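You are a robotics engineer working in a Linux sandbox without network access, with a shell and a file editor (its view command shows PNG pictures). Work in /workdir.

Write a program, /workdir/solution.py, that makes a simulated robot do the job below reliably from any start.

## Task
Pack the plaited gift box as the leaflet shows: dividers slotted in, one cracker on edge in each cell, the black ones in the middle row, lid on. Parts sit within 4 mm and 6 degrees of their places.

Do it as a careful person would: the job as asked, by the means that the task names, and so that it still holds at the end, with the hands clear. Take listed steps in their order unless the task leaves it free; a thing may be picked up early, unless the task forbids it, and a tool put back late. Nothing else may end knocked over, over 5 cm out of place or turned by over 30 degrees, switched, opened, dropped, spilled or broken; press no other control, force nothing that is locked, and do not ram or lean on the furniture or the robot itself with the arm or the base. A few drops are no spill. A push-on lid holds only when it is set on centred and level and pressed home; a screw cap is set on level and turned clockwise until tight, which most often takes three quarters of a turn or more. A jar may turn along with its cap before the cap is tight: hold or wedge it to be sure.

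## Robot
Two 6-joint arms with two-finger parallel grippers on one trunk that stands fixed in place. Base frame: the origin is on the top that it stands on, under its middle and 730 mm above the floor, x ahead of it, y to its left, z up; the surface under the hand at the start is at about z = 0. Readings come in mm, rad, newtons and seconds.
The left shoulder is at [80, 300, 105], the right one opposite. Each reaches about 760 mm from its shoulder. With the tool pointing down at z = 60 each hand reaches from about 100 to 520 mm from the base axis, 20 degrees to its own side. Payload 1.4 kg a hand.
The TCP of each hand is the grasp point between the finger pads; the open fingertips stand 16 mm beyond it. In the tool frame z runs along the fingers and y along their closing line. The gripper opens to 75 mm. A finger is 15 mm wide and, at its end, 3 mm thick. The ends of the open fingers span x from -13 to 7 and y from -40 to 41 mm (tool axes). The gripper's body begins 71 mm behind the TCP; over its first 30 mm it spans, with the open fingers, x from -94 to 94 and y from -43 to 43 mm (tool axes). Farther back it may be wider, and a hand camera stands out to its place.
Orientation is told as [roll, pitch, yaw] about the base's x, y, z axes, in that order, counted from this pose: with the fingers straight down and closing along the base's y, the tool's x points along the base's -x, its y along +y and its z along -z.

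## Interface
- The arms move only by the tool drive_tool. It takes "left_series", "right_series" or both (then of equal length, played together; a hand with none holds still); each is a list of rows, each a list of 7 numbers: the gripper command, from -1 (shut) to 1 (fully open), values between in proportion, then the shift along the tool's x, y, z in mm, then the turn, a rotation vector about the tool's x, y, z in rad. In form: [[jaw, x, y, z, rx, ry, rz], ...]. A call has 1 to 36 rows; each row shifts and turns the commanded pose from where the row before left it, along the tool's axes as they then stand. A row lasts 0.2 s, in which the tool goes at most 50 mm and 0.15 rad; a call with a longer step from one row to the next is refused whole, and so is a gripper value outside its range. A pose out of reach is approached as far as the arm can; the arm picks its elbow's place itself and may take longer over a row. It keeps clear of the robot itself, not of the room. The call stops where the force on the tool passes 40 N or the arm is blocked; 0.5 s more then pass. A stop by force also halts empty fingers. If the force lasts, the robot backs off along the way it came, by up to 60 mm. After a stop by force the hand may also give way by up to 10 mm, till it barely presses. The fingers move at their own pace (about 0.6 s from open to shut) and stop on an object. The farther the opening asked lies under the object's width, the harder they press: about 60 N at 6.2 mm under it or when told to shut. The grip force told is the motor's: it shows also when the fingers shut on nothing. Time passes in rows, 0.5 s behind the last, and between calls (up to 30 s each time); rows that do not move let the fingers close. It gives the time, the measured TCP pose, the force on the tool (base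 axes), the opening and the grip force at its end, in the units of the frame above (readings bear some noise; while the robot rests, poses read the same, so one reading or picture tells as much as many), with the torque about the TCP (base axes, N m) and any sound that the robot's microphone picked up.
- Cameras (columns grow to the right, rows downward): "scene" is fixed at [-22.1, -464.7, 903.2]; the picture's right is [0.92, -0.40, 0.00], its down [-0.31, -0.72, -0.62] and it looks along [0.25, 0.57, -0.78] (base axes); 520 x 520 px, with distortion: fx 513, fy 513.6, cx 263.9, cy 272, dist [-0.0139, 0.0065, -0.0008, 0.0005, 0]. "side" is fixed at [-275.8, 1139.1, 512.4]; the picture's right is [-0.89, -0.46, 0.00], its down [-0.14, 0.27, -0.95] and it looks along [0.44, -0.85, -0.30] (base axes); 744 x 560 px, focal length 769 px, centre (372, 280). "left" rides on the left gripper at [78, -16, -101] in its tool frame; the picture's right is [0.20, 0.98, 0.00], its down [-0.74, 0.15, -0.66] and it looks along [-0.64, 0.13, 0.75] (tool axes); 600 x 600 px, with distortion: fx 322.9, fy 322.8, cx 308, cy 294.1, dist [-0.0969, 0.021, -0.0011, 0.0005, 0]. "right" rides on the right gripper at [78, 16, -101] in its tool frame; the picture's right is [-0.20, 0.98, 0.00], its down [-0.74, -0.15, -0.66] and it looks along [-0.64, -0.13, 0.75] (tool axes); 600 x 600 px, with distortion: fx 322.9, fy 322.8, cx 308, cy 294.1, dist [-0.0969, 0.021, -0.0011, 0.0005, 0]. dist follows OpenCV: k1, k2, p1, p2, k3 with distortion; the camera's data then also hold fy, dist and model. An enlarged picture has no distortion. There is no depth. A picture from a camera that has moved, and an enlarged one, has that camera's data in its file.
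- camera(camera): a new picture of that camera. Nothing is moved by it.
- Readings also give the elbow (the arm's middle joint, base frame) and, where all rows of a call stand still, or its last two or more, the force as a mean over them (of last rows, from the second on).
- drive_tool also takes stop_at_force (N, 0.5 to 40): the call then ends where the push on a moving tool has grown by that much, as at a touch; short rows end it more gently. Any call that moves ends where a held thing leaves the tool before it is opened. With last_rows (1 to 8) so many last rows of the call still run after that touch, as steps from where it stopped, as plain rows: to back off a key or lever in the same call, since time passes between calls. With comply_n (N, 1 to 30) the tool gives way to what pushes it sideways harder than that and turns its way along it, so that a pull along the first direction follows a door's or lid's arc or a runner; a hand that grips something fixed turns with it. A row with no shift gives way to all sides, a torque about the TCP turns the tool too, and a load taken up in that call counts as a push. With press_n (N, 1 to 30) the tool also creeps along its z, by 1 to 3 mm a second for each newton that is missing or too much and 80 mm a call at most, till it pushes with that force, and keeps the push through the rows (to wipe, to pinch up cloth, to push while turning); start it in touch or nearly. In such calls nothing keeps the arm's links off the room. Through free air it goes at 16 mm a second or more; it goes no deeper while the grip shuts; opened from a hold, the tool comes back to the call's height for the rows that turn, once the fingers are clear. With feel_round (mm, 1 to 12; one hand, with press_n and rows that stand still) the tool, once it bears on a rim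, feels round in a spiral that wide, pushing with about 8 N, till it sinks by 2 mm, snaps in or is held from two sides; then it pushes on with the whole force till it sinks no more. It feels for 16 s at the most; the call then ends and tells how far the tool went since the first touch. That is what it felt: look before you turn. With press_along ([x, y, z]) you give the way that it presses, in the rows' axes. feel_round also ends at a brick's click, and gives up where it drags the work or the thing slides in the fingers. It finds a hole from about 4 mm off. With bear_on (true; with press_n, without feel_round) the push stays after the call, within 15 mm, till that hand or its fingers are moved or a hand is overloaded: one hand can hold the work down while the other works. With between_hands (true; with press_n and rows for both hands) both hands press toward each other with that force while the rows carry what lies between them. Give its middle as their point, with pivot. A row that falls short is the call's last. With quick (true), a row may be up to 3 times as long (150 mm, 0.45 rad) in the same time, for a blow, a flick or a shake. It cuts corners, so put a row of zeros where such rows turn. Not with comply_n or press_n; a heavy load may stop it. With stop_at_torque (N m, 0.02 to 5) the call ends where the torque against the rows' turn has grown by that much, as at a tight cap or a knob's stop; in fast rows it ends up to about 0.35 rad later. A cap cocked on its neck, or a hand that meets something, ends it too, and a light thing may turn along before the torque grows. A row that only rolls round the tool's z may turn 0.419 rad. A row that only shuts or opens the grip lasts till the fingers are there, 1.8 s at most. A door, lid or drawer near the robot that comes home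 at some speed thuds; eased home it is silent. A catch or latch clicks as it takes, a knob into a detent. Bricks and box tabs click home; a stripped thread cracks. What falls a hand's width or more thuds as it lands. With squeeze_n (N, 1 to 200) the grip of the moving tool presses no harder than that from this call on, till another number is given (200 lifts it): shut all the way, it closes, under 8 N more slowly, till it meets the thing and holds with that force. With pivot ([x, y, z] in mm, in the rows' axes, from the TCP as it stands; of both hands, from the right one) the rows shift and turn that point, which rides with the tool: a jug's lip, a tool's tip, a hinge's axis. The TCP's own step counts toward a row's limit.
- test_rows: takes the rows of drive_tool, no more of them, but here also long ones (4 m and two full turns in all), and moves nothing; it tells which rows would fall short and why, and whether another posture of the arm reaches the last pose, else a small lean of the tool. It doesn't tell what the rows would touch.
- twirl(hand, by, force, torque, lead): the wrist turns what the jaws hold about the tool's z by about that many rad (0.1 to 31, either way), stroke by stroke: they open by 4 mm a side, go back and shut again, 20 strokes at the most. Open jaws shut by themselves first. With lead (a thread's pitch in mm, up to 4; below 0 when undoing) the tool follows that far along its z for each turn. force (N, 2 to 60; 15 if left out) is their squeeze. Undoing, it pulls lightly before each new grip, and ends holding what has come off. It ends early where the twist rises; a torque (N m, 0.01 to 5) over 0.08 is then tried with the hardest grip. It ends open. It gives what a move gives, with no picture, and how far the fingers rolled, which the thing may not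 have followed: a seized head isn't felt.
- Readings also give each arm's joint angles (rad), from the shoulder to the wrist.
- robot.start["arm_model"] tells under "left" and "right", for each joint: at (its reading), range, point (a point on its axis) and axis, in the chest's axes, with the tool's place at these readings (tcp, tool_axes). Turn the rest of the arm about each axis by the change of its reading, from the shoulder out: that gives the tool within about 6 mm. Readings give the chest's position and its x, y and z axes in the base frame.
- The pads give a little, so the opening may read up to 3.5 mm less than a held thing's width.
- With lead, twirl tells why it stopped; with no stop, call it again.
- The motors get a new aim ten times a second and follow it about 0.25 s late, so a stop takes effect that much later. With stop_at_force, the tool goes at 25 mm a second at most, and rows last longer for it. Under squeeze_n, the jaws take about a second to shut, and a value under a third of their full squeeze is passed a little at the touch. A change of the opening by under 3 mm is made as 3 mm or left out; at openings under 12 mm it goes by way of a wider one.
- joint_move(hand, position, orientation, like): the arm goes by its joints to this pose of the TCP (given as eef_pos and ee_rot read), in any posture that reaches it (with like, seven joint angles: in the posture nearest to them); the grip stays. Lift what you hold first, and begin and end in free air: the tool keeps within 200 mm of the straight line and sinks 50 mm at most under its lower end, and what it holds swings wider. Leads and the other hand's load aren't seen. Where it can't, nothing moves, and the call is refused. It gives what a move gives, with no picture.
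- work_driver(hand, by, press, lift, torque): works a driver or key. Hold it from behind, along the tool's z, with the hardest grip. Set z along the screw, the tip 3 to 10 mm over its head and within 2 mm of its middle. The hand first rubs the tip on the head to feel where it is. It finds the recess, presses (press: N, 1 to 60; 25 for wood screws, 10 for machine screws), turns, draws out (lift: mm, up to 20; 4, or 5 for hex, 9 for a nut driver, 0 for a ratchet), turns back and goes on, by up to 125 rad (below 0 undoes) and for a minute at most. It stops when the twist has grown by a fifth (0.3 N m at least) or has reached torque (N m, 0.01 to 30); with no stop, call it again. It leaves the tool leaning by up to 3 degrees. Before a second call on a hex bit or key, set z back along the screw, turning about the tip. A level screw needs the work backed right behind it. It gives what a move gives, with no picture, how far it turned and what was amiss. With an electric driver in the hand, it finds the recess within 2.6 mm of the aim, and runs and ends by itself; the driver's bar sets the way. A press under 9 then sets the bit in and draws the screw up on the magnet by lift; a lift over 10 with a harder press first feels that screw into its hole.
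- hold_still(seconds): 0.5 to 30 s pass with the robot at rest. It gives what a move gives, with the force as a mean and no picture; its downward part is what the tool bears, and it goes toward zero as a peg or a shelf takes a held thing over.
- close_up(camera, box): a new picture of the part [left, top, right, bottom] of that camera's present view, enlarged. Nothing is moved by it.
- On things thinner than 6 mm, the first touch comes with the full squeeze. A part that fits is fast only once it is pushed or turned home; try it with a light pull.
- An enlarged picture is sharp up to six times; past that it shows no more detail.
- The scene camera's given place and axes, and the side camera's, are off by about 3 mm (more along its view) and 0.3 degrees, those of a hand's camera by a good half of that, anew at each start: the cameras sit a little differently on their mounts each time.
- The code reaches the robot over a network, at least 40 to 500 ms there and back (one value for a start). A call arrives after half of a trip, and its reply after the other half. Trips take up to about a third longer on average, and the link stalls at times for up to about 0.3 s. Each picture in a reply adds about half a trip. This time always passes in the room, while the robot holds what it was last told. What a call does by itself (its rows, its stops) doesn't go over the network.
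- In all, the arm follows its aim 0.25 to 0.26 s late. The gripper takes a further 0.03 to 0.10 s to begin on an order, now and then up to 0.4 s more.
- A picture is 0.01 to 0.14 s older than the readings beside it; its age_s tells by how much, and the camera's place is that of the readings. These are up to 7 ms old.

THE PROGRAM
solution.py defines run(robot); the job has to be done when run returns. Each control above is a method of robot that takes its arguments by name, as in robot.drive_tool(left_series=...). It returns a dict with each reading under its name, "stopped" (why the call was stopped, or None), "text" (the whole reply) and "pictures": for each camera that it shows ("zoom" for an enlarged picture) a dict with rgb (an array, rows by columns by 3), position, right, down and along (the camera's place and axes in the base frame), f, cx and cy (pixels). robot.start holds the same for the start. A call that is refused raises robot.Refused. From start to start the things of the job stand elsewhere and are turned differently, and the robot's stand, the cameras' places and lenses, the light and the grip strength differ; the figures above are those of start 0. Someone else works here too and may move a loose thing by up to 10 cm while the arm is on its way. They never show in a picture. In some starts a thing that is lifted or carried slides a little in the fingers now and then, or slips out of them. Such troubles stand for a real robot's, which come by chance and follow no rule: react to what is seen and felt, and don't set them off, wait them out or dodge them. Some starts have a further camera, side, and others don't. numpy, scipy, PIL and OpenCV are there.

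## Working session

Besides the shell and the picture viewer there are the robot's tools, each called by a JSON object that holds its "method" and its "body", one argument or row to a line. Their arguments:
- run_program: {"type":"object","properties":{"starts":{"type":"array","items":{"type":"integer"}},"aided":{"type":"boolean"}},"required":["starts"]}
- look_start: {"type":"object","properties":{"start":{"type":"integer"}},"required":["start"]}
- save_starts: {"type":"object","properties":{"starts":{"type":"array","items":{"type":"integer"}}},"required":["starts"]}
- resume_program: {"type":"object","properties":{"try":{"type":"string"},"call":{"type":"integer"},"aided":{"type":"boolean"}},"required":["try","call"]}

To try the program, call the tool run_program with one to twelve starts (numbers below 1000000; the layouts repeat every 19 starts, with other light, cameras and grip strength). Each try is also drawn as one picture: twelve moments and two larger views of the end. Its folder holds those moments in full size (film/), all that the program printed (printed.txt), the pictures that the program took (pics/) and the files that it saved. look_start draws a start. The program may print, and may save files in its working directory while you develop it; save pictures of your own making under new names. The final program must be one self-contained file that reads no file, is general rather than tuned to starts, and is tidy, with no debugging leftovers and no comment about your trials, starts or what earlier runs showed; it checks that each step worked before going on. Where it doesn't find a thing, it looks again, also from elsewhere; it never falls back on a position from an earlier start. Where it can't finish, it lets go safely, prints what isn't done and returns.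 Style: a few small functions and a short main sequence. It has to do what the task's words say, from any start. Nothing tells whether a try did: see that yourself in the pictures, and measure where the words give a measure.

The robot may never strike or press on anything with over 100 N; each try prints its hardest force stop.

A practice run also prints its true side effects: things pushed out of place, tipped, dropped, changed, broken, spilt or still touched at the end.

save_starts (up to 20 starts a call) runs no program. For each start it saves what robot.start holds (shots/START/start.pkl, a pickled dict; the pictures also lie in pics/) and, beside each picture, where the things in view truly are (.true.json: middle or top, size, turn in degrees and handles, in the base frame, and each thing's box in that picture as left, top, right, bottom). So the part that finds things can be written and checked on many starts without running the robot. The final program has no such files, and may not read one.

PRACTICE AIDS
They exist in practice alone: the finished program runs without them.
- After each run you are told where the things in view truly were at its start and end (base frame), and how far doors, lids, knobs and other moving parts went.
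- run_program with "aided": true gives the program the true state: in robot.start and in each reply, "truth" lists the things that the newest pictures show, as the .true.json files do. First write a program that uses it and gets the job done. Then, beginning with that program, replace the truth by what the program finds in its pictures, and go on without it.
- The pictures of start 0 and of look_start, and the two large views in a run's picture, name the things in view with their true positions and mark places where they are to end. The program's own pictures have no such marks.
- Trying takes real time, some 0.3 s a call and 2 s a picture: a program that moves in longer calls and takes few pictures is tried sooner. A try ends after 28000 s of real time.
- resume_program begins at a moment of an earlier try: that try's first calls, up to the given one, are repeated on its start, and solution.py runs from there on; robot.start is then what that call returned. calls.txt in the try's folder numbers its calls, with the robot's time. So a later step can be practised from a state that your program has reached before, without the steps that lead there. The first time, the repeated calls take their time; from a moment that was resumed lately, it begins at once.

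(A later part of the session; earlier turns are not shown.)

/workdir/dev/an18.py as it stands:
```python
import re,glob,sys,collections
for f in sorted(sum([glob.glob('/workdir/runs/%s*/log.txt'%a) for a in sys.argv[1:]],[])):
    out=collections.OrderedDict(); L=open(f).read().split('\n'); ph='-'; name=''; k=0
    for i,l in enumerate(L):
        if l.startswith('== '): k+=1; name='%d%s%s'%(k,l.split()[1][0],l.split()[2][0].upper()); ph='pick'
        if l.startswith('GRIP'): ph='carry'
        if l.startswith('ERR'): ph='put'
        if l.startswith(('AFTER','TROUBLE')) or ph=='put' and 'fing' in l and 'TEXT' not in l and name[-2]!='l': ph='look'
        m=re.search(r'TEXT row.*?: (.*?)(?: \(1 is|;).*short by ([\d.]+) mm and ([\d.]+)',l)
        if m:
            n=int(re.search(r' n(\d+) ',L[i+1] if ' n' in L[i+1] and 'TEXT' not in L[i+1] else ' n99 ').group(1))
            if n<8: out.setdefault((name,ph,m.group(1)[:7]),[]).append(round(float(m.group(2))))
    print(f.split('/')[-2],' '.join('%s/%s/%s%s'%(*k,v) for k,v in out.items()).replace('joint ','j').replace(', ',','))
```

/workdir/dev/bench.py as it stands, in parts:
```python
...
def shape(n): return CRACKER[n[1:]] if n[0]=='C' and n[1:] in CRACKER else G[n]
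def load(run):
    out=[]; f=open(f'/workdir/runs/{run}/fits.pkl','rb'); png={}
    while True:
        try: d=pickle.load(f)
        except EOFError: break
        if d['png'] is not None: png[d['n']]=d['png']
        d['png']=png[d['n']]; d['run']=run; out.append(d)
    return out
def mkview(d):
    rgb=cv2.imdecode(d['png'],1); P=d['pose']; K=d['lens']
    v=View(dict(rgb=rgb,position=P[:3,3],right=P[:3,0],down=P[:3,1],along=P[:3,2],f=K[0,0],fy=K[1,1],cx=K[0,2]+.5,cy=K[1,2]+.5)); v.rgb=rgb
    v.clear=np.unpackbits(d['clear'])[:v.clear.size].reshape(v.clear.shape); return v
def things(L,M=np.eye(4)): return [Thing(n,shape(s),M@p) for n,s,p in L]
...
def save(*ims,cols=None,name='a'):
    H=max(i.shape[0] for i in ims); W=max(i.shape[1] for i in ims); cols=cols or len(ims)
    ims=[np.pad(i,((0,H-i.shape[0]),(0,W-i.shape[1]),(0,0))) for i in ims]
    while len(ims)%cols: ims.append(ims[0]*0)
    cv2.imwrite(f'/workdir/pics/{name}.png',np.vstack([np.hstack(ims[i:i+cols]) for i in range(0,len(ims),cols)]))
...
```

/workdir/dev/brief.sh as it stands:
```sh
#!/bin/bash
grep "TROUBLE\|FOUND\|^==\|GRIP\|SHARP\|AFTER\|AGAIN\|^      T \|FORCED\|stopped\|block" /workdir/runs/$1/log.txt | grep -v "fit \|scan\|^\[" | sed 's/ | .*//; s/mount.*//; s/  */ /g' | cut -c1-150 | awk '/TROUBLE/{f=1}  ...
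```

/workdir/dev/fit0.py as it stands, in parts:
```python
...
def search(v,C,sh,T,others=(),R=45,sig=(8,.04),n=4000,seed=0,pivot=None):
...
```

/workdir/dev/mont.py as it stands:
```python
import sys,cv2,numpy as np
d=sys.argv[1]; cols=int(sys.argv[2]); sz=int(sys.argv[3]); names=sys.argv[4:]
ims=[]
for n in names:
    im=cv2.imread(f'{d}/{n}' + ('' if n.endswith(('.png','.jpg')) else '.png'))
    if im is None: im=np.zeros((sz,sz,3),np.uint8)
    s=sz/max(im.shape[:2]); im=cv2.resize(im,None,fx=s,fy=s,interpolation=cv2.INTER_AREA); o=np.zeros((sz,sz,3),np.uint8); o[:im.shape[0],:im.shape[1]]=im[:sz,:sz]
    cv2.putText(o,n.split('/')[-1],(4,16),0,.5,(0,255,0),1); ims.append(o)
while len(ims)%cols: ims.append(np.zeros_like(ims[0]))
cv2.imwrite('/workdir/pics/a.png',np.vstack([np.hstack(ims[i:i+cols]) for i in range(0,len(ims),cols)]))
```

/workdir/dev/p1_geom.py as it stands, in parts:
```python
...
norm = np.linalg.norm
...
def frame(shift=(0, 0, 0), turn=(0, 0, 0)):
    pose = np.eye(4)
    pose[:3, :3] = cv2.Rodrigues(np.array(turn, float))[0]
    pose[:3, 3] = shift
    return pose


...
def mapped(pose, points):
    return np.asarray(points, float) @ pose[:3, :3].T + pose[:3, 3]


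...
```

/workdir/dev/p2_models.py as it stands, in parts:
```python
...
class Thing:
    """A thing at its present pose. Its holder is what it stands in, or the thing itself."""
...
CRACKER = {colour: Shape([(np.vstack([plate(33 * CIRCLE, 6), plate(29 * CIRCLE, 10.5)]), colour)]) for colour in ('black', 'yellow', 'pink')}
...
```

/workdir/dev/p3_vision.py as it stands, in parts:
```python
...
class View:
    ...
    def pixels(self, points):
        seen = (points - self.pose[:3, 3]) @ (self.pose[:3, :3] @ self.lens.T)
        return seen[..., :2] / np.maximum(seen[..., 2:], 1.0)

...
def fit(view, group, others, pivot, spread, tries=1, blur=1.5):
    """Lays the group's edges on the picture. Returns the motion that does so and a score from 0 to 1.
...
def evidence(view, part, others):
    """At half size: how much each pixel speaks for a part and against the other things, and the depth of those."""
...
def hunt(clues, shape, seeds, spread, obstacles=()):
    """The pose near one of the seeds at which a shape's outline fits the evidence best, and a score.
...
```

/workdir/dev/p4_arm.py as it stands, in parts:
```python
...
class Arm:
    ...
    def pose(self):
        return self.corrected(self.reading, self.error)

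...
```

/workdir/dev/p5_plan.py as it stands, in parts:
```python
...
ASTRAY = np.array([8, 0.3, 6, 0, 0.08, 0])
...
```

```bash
cd /workdir; python3 dev/an18.py 059 062 | cut -c1-400; grep -c TEXT runs/06[01]*/log.txt | tr '\n' ' ' | sed 's/runs.//g; s/.log.txt//g'; echo; grep -h -A1 TEXT runs/06[01]*/log.txt | grep -v "^--" | cut -c1-100 | sed 's/  */ /g' | head -12
```

```text
059_start146 
059_start147 
059_start148 
059_start149 
059_start150 
059_start151 
062_start190 
062_start191 
062_start193 
062_start194 
062_start196 
062_start206 
060_start152:0 060_start153:0 060_start154:0 060_start156:0 060_start158:3 060_start160:0 060_start162:0 060_start165:0 060_start167:4 060_start170:2 061_start171:0 061_start172:0 061_start174:3 061_start175:0 061_start177:3 061_start183:0 061_start184:0 061_start185:1 061_start187:1 061_start188:0 
 TEXT row 12 (row 12: the arm would meet the robot's body; short by 3.0 mm and 0.07 rad)
 r t347 n34 sum [ 1.1 -107.4 -0.9] at [ 179.1 -324.7 119.2] F [-0.1, -0.1, 0.0] op 74.5 0.1 
 TEXT row 12 (row 12: the arm would meet the robot's body; short by 2.0 mm and 0.07 rad)
 r t484 n34 sum [ -0.3 -107.9 -1.7] at [ 179. -323. 118.9] F [0.1, 0.5, -0.4] op 74.8 0.0 
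 TEXT row 21 (row 21: the arm would meet the robot's body; short by 2.0 mm and 0.087 rad)
 r t1140 n36 sum [ -6.7 -105.5 -1.2] at [ 162.9 -361.2 128.8] F [0.0, -0.6, -0.2] op 75.0 0.1 
 TEXT row 12 (row 12: the arm would meet the robot's body; short by 3.0 mm and 0.07 rad)
 r t370 n34 sum [ 2. -108.4 -3.1] at [ 182.5 -325.2 117.2] F [0.1, 0.1, -0.3] op 75.0 0.1 
 TEXT row 25 (row 25: the arm would meet the robot's body; short by 1.0 mm and 0.07 rad)
 TEXT row 1 (row 1: the arm would meet the robot's body; short by 2.0 mm and 0.07 rad)
 r t1020 n43 sum [ -9.7 -79.8 -1. ] at [ 161.9 -322.2 128.4] F [-1.0, 0.7, 0.1] op 74.5 0.0 
 TEXT row 21 (row 21: the arm would meet the robot's body; short by 2.0 mm and 0.087 rad)
```

```bash
cd /workdir; dev/brief.sh 062_start193 70 | sed -n '/held up/,$p' | head -42 | sed 's/np.float64//g'; sed -n '479,530p' runs/062_start193/log.txt | grep -v "fing [0-9]" | cut -c1-130 | sed 's/  */ /g' | tail -24
```

```text
TROUBLE long the hand is held up
 T long(199,154,27)y-95 t7 short(123,160,27)y-95 t7 slotted(163,157,9)y-95 t0
FOUND long h[62, 63, 64] in long at [211.2 151.1 22. ] z-row [ 0. 0. 100.] true-est [ 1.5 13.4 5. ] y-5 t7
FOUND long h[66, 68, 70] in long at [208. 151.3 22. ] z-row [ 0. 0. 100.] true-est [ -1.5 -10.3 5. ] y-5 t7
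SHARP [(0.73), (0.73)] [497.4 64.8 22.2] [-0. 0. -1.] true-est [-1. 9.4 -4.8] y-5 t7
== long left False [-0. 0. 1.] 23 [497.4 64.8 44.2] [ 0. -0. 1.]
GRIP [ 1.5 -0.2 -2.2 0.4 0.4 -0.1] 
== long right True [ 0.2 0. -1. ] 23 [435.1 -2.8 242.2] [ 0.2 -1. 0.2]
 T short(120,160,27)y-95 t0 slotted(159,156,9)y-95 t0
GRIP [ 1. -0.8 -1.5 -0.6 0.1 0.3] 
TROUBLE long the fingers shut on nothing
 T long(-2,189,22)y-117 t0
FOUND long h[91, 92, 93] in long at [ -2.9 191.4 22.6] z-row [ 2. -14. 99.] true-est [ 2.1 1.1 -0.5] y-27 t0
FOUND long h[95, 97, 99] in long at [ 3.9 189.7 20.4] z-row [ 0. -32. -95.] true-est [-3.8 -6.1 0.3] y-27 t0
SHARP [(1.7), (1.7)] [291.5 103.9 22.3] [0.1 0. 1. ] true-est [-3.8 3.1 -0.3] y-27 t0
== long right True [ 0.3 0. -0.9] 23 [291.1 105.3 0.4] [ 0. -0.1 1. ]
GRIP [-2.1 0.8 -4. 0.3 0.4 -0.1] 
AGAIN
 T box(1,-1,32)y-90 t0
AGAIN
AGAIN
 r t684 n2 sum [ 3.2 -1.1 8.5] at [ 273. -105.9 117.5] F [-0.5, -0.1, -0.1] op 0.0 45.4 stopped in row 2 (right hand): the held thing left the tool; t
TROUBLE long slip@273,-105,117
FOUND long h[145, 146, 147] in long at [-220.2 -198. 1.5] z-row [ 0. 100. 0.] 
FOUND long h[148, 149, 150] in long at [-214. -203.9 65.1] z-row [-78. 58. 24.] 
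SHARP [(0.18), (0.18)] [ 71.3 -282.6 66.8] [-0.8 0.6 0. ] 
TROUBLE long no hand can get at it
FOUND long h[151, 152, 153] in long at [-211. -459. 67.3] z-row [ 70. -9. -71.] 
FOUND long h[154, 155, 156] in long at [-168.1 -504.3 51.2] z-row [-21. -58. 79.] 
SHARP [(0.4), (0.33)] [ 106.9 -596.4 42.7] [-0.2 -0.6 0.8] 
== long right False [ 0.3 1. -0. ] 64 [ 109.4 -583.8 24.9] [-0.1 0.8 0.6]
GRIP [ 1.9 0.8 1.3 -0.1 -0. -0.2] 
TROUBLE long the fingers shut on nothing
== short left True [ 0.3 0. -1. ] 23 [426.4 74.1 5. ] [0. 0. 1.]
GRIP [-0.2 0.1 -3.3 0.2 -0.4 0.2] 
TROUBLE short slip@329,152,149
 T short(51,218,2)y19 t90
FOUND short h[174, 175, 176] in short at [ 70. 223.6 1.5] z-row [ -0. 100. 0.] true-est [20.5 0.5 1.5] y19 t90
FOUND short h[178, 180, 182] in short at [ 68. 219.1 2. ] z-row [ 2. -100. 4.] true-est [-16.9 -0. 6.1] y19 t90
SHARP [(0.9), (1.08)] [359. 127.8 1.6] [ 0. 1. -0.1] true-est [-16.3 -0. -10.3] y19 t90
== short left False [ 0. -1. -0.] 64 [351.4 148.4 2.7] [ 0. -0. 1.]
TROUBLE short the hand is held up
 r t471 n2 sum [ 7.6 -12.9 15.7] at [ 440.9 -115.4 264.3] F [3.1, -1.7, 0.7] op 23.0 0.0 
 fit 081 fingers sc 0.19 n 218 d [ 0.2 -0.9 -1.6] [-0.1 0.3 -0.3]
 r t472 n2 sum [ 3.9 -1.1 18.9] at [437.3 -94.7 263.5] F [1.5, -1.2, 0.3] op 23.0 0.0 
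 fit 082 fingers sc 0.21 n 223 d [ 1.8 -1.2 -0.1] [-0.4 -0.1 -0.6]
 r t474 n2 sum [-0.2 -1.6 13.7] at [434.4 -78.9 260.4] F [2.3, -1.1, 0.3] op 23.0 0.0 
 fit 083 fingers sc 0.20 n 227 d [ 3.3 -1.2 -0.5] [-0.3 -0.8 -0.7]
 r t475 n1 sum [-5.2 0. 5.1] at [433.2 -72.1 260.3] F [-1.1, -0.2, -0.6] op 23.0 0.1 
 fit 084 fingers sc 0.19 n 217 d [ 1.5 -0.7 -0.6] [-0.4 -0.3 -0.2]
 r t476 n1 sum [-2.1 -1.9 5.3] at [432. -65.9 258.8] F [-0.6, 0.6, -0.9] op 23.0 0.1 
 fit 085 fingers sc 0.20 n 210 d [0.2 0.1 0.5] [-0.1 -0.1 0.1]
 fit 085 long sc 0.18 n 186 d [ 0.2 -0. 0. ] [-0. 0. -0.]
 r t477 n1 sum [ 0.6 -0.7 8. ] at [433. -57.6 254.3] F [1.6, -0.1, 0.0] op 23.0 0.1 
 fit 086 fingers sc 0.19 n 211 d [ 1.5 -0.4 0.1] [-0.1 -0. -0.3]
 r t478 n1 sum [1.3 1.5 4.8] at [432. -52.1 254.1] F [0.2, -0.4, 0.0] op 23.0 0.1 
 fit 087 fingers sc 0.19 n 212 d [0.1 0. 0. ] [-0.2 -0.1 0. ]
 r t480 n1 sum [2.7 0.5 5.9] at [428.7 -46.5 253.5] F [1.1, -0.2, 0.5] op 23.0 0.0 
 fit 088 fingers sc 0.21 n 207 d [-0.1 0.6 0.1] [-0.3 -0.1 0.1]
 r t481 n1 sum [-0. 1. 0.] at [429.2 -46.7 254.3] F [0.9, 0.1, -1.0] op 23.0 0.0 
 fit 089 fingers sc 0.21 n 208 d [0.3 0.9 0.5] [-0.3 -0.1 0.1]
GRIP [ 1. -0.8 -1.5 -0.6 0.1 0.3] mount [-0.2 -0.4 0.9] 44
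 r t482 n1 sum [0. 0. 0.] at [428.9 -47. 254. ] F [-0.5, 0.3, -0.6] op 0.0 45.3 
 r t483 n1 sum [0. 0. 0.] at [429. -47.1 254.1] F [0.2, -0.6, -0.3] op 23.0 0.0 
 r t485 n5 sum [ -9.9 0.6 -38.7] at [434. -83.7 262.1] F [-1.6, 0.5, -0.4] op 23.0 0.0 
TROUBLE long the fingers shut on nothing
```

```bash
cd /workdir; grep "FOUND long h\[14[58]\|FOUND long h\[15[14]" runs/062_start193/log.txt | sed 's/.*|//'; awk '/^== long right True .* 0.4\]/{f=1} f' runs/062_start193/log.txt | grep "ERR\|AGAIN\|OPEN" | sed 's/  */ /g' | cut -c1-110 | awk 'NR<22' ; python3 dev/mont.py runs 3 420 062_start193/h145.jpg 062_start193/h146.jpg 062_start193/h147.jpg 062_start193/h148.jpg 062_start193/v144.jpg 062_start193/v116.jpg
```

```text
 lo0.24 lo0.21 lo0.11 bl-0.23 bl-0.09 bo-0.13
 lo1.96 lo1.17 lo0.53
 lo0.34 lo0.14 lo0.09 bo-0.05
 lo0.88 lo0.74 lo0.74
OPEN true-est [-8.4 1.2 3. ] y0 t3
OPEN true-est [-8.3 1. 2.9] y0 t2
ERR 77 [-1.8 0.7 0.6 0.5 0.2 0.2] true-est [-8.3 1. 2.9] y0 t2
OPEN true-est [-8. 0.7 3.1] y0 t1
ERR 70 [ 0.1 -1.3 0.5 -0.1 -0.5 -0.1] true-est [-8. 0.7 3.1] y0 t1
OPEN true-est [-8.1 1.2 3.1] y0 t2
ERR 64 [ 0.1 0.1 1.4 -0.2 -0.2 -0. ] true-est [-8.1 1.2 3.1] y0 t2
OPEN true-est [-8.2 0.5 2.7] y0 t2
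ERR 59 [ 0.2 0.9 0.8 -0.1 -0.1 0. ] true-est [-8.2 0.5 2.7] y0 t2
OPEN true-est [-8.5 0.8 2.9] y0 t2
ERR 55 [0.3 0.8 0.5 0.3 0.2 0. ] true-est [-8.5 0.8 2.9] y0 t2
OPEN true-est [-8.4 0.7 2.5] y0 t2
ERR 51 [ 0.3 0.9 -2. 0.2 0.1 0. ] true-est [-8.4 0.7 2.5] y0 t2
OPEN true-est [-7.4 0.7 2.7] y0 t2
ERR 47 [ 0.3 -0.3 -0.3 -0.1 0.1 0. ] true-est [-7.4 0.7 2.7] y0 t2
OPEN true-est [-8.1 0.5 3.3] y0 t2
ERR 43 [-0. -0. 0.2 -0.1 0.2 0. ] true-est [-8.1 0.5 3.3] y0 t2
OPEN true-est [-8. 0.5 3.3] y0 t2
ERR 39 [-0.1 -0.1 4.2 -0.1 0.1 0. ] true-est [-8. 0.5 3.3] y0 t2
OPEN true-est [-8.4 1. 2.8] y0 t2
ERR 32 [ 0.6 -1. 42.8 -0.9 -0.5 -0.2] true-est [-8.4 1. 2.8] y0 t2
```

View /workdir/pics/a.png

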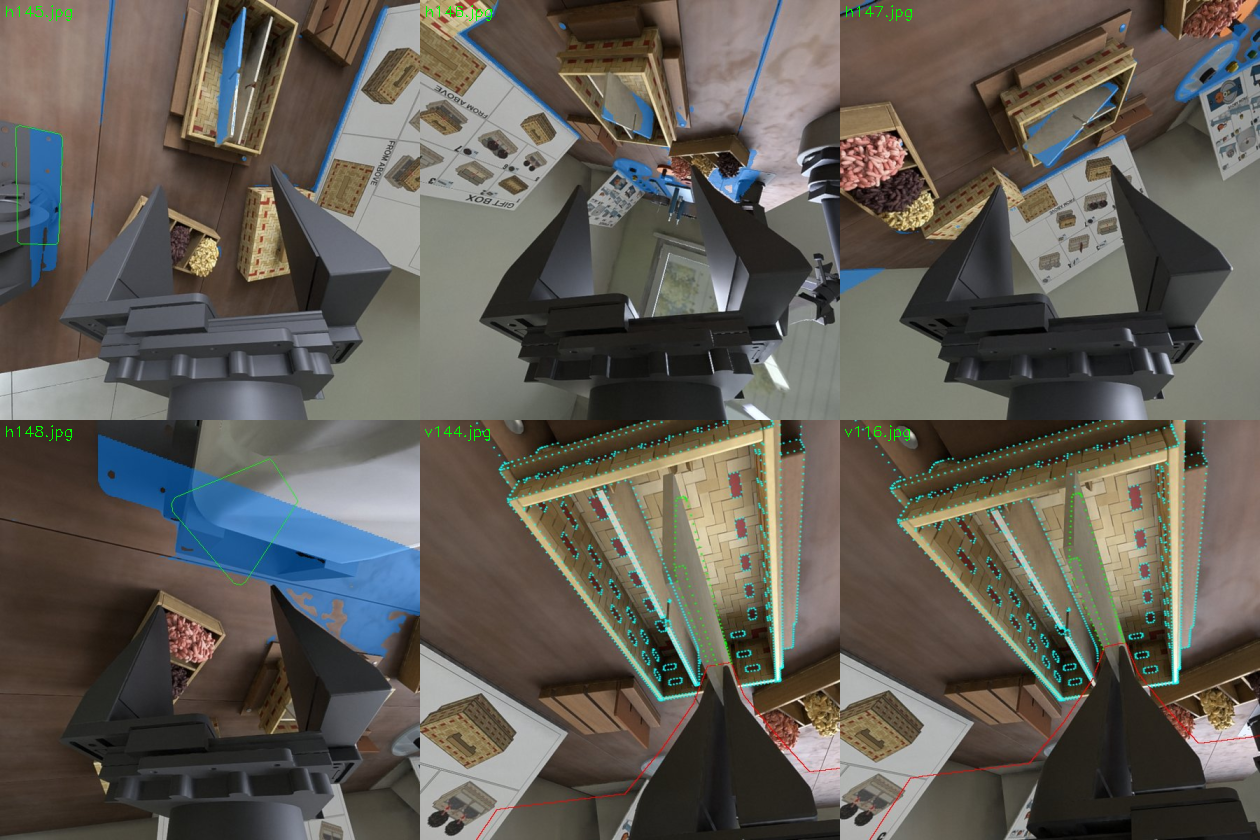

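```bash
cd /workdir; for f in runs/062*/log.txt; do grep "^GAUGE\|^== .*False" $f | sed 's/^== \([a-z]*\).*/\1/; s/true-est//; s/GAUGE0 [0-9]*/was/; s/GAUGE/->/; s/ y-\?[0-9]* t[0-9]*//; s/  */ /g' | tr '\n' ' '; echo; done; cd dev; cat > /tmp/a.py <<'E'
from bench import *
h=open('/workdir/runs/062_start193/finds.pkl','rb')
while True:
    try: d=pickle.load(h)
    except EOFError: break
    if d['views'][0]['n'] in(145,148):
        v=mkview(d['views'][0]); im=v.rgb[:,:,::-1].copy()
        for x in range(0,161,20):
            for y in range(-440,-159,20):
                u=v.pixels(np.array([x,y,8.])); cv2.circle(im,tuple(u.astype(int).tolist()),2,(0,0,255) if x==100 or y==-300 else (0,255,0),-1)
        globals().setdefault('I',[]).append(cv2.resize(im,(420,420)))
for n in (174,178,180,182): I.append(cv2.resize(cv2.imread('/workdir/runs/062_start193/h%d.jpg'%n),(420,420)))
save(*I,cols=3)
E
PYTHONPATH=.:$PYTHONPATH python3 /tmp/a.py
```

```text
long long long was [11.5 0.4 -0.6] -> [26.8 0.7 -0.1] short was [ 0.1 0.8 -3.4] -> [-0.1 0.5 0.8] black was [ 1.4 0.8 -0.8] -> [1.3 0.8 0.9] 
long was [-0.6 -0.1 0.7] -> [-3.3 -0.4 -0.1] short short short short 
long was [-13.2 0.8 -5.4] -> [ 1. 0.7 -0.5] long long short short was [ 2.6 -1.4 6.9] -> [-0.1 -1.2 1.4] black was [-7. 0.1 6.3] -> [ 0.2 -0.1 1.1] 
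long long long long short short was [ 0.9 0.2 -0.4] -> [ 0.3 0.1 -0.2] black was [-1.6 0.6 -3.7] -> [-0.2 0.7 -2.7] 
long long long long short short 
long was [ 6.4 0.8 -2.7] -> [-0.6 0.8 0.5] short was [ 2.9 -0.2 -3.8] -> [-0.2 -0.1 -1.1] black was [-3.6 0.5 3.3] -> [-0.5 1.1 -2. ] 
```

View /workdir/pics/a.png

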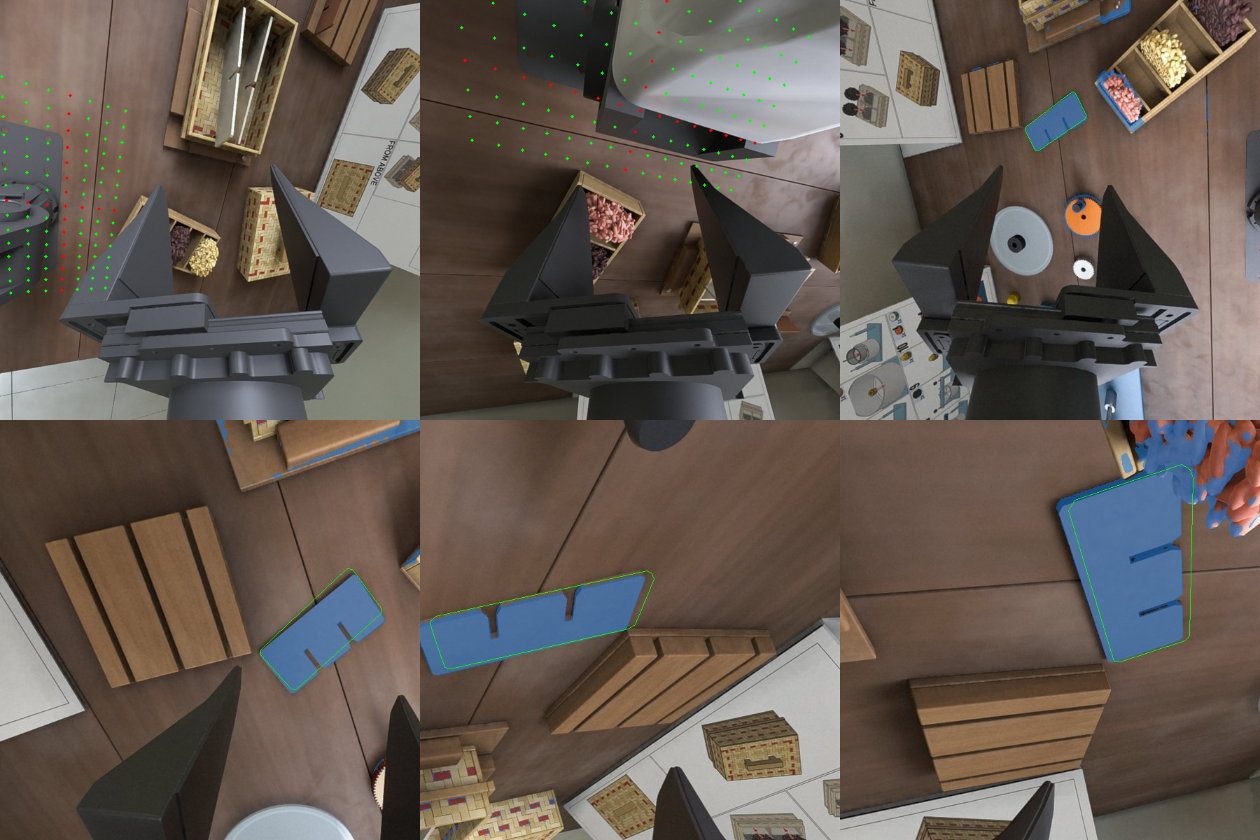

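```bash
cd /workdir/dev; cat > t_gauge2.py <<'E'
from bench import *
import glob
I=[]
def terr(d,pose,part):
    B=[s for s in d['seen'] if s[0]=='plaited gift box'][-1]; off=(np.array(B[1])-d['box'][:3,3])*(1,1,0); c=mapped(pose,part.shape.middle)
    return (min((t['centre']-off-c for t in d['truth']),key=norm)@pose[:3,:3])[::2].round(1)
for f in sorted(sum([glob.glob('/workdir/runs/%s*/gauges.pkl'%a) for a in sys.argv[1:]],[])):
    h=open(f,'rb')
    while True:
        try: d=pickle.load(h)
        except EOFError: break
        if d['name'] in CRACKER or not d['truth']: continue
        v=mkview(d['view']); others=things(d['others']); part=things([d['part']])[0]; clue=evidence(v,part,others)
        p,s=hunt([clue],part.shape,[part.pose],np.diag(ASTRAY)); o=[f.split('/')[-2],d['name'],terr(d,part.pose,part),'hunt',terr(d,p,part),'%.2f'%s]
        im=v.rgb[:,:,::-1].copy(); c=cv2.resize(clue[1][...,0],im.shape[1::-1]); im[c>0]=im[c>0]//2+np.uint8((120,60,0))
        for start in (part.pose,p):
            M,sc=fit(v,[Thing(part.name,part.shape,start)],others,start@frame(part.shape.middle),np.array([8,1,6,.005,.08,.005]),tries=5); o+=['fit',terr(d,M@start,part),'%.2f'%sc]
        print(*o); cv2.polylines(im,[cv2.convexHull(v.pixels(mapped(p,part.shape.corners)).astype(np.int32))],True,(0,255,0),1)
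        if d['name']=='long': I.append(cv2.resize(im,(380,380)))
save(*I,cols=4)
E
PYTHONPATH=.:$PYTHONPATH python3 t_gauge2.py 062
```

```text
062_start190 long [11.5 -0.6] hunt [26.8 -0.1] 0.87 fit [-0.2 -0.3] 0.55 fit [23.3 -0.5] 0.33
062_start190 short [ 0.1 -3.4] hunt [-0.1  0.8] 1.31 fit [0.9 0.3] 0.46 fit [1.  0.4] 0.46
062_start191 long [-0.6  0.7] hunt [-3.3 -0.1] 0.93 fit [ 3.4 13.2] 0.17 fit [0.  0.1] 0.16
062_start193 long [-13.2  -5.4] hunt [ 1.  -0.5] 1.43 fit [ 0.2 -0.8] 0.50 fit [ 0.2 -0.8] 0.50
062_start193 short [2.6 6.9] hunt [-0.1  1.4] 1.29 fit [-0.1  1.2] 0.37 fit [-0.1  1.1] 0.37
062_start194 short [ 0.9 -0.4] hunt [ 0.3 -0.2] 1.24 fit [0.3 0.5] 0.66 fit [0.2 0.6] 0.66
062_start206 long [ 6.4 -2.7] hunt [-0.6  0.5] 1.41 fit [-0.1 -0. ] 0.49 fit [-0.1 -0. ] 0.49
062_start206 short [ 2.9 -3.8] hunt [-0.2 -1.1] 1.37 fit [-0.2 -0.2] 0.39 fit [-0.2 -0.2] 0.39
```

View /workdir/pics/a.png

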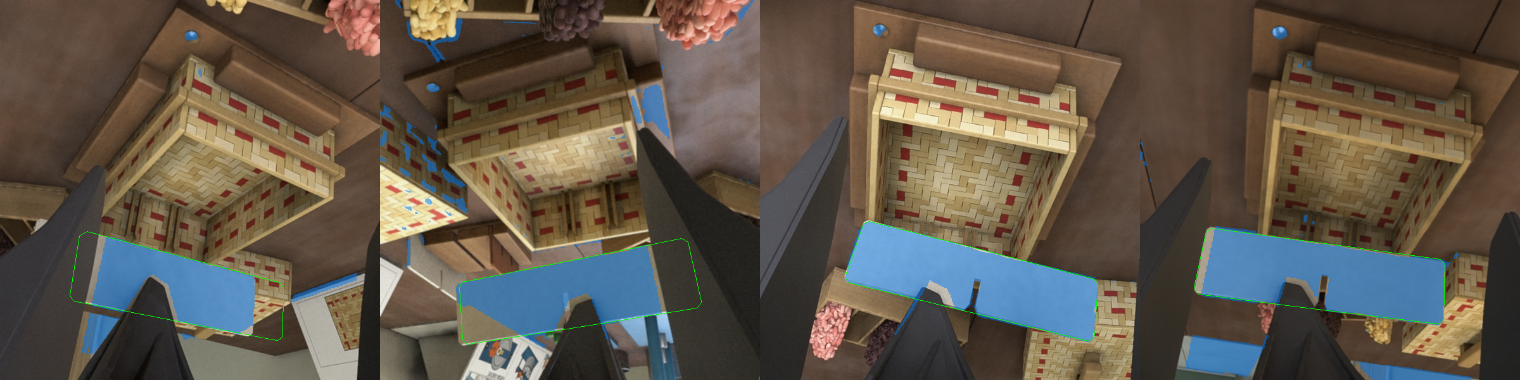

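```bash
cd /workdir/dev; sed -i 's/for start in (part.pose,p):/for start,sp,tr in ((p,[12,1,1.5,.005,.02,.005],5),(p,[15,1,2,.005,.02,.005],8),(p,[10,.8,2,.002,.02,.002],8)):/; s/np.array(\[8,1,6,.005,.08,.005\]),tries=5/np.array(sp),tries=tr/' t_gauge2.py; PYTHONPATH=.:$PYTHONPATH python3 t_gauge2.py 062
```

```text
062_start190 long [11.5 -0.6] hunt [26.8 -0.1] 0.87 fit [23.4 -0.5] 0.32 fit [-0.2 -0.5] 0.56 fit [ 0.1 -0.2] 0.55
062_start190 short [ 0.1 -3.4] hunt [-0.1  0.8] 1.31 fit [0.9 0.6] 0.46 fit [0.9 0.6] 0.46 fit [0.9 0.6] 0.46
062_start191 long [-0.6  0.7] hunt [-3.3 -0.1] 0.93 fit [0.1 0.1] 0.17 fit [0.1 0.1] 0.17 fit [0.1 0.2] 0.17
062_start193 long [-13.2  -5.4] hunt [ 1.  -0.5] 1.43 fit [ 0.2 -0.8] 0.50 fit [ 0.2 -0.8] 0.50 fit [ 0.2 -0.8] 0.49
062_start193 short [2.6 6.9] hunt [-0.1  1.4] 1.29 fit [-0.1  1.1] 0.37 fit [-0.1  1.1] 0.37 fit [-0.1  1.1] 0.37
062_start194 short [ 0.9 -0.4] hunt [ 0.3 -0.2] 1.24 fit [0.3 0.5] 0.67 fit [0.3 0.5] 0.67 fit [0.3 0.5] 0.67
062_start206 long [ 6.4 -2.7] hunt [-0.6  0.5] 1.41 fit [-0.1  0. ] 0.49 fit [-0.1  0. ] 0.49 fit [-0.1  0.2] 0.47
062_start206 short [ 2.9 -3.8] hunt [-0.2 -1.1] 1.37 fit [-0.2 -0.3] 0.39 fit [-0.2 -0.2] 0.39 fit [-0.2 -0.2] 0.39
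```

```bash
cd /workdir; grep -h "^SHARP" runs/05[5-9]*/log.txt runs/06*/log.txt | sed 's/np.float64//g' | python3 -c "
import sys,re,numpy as np
T=[];F=[]
for l in sys.stdin:
    s=max(map(float,re.findall(r'[\d.]+',l.split(']')[0])))
    m=re.search(r'true-est \[(.*?)\]',l)
    (T if m else F).append((s,round(float(np.linalg.norm(np.array(m.group(1).split(),float)))) if m else None))
print(sorted(T)[:16],len(T)); print(sorted(F))"
```

```text
[(0.7, 2), (0.71, 3), (0.73, 11), (0.74, 3), (0.95, 9), (0.98, 4), (1.03, 5), (1.07, 1), (1.08, 19), (1.12, 13), (1.24, 4), (1.34, 11), (1.37, 1), (1.38, 2), (1.38, 15), (1.45, 2)] 67
[(0.18, None), (0.4, None)]
```

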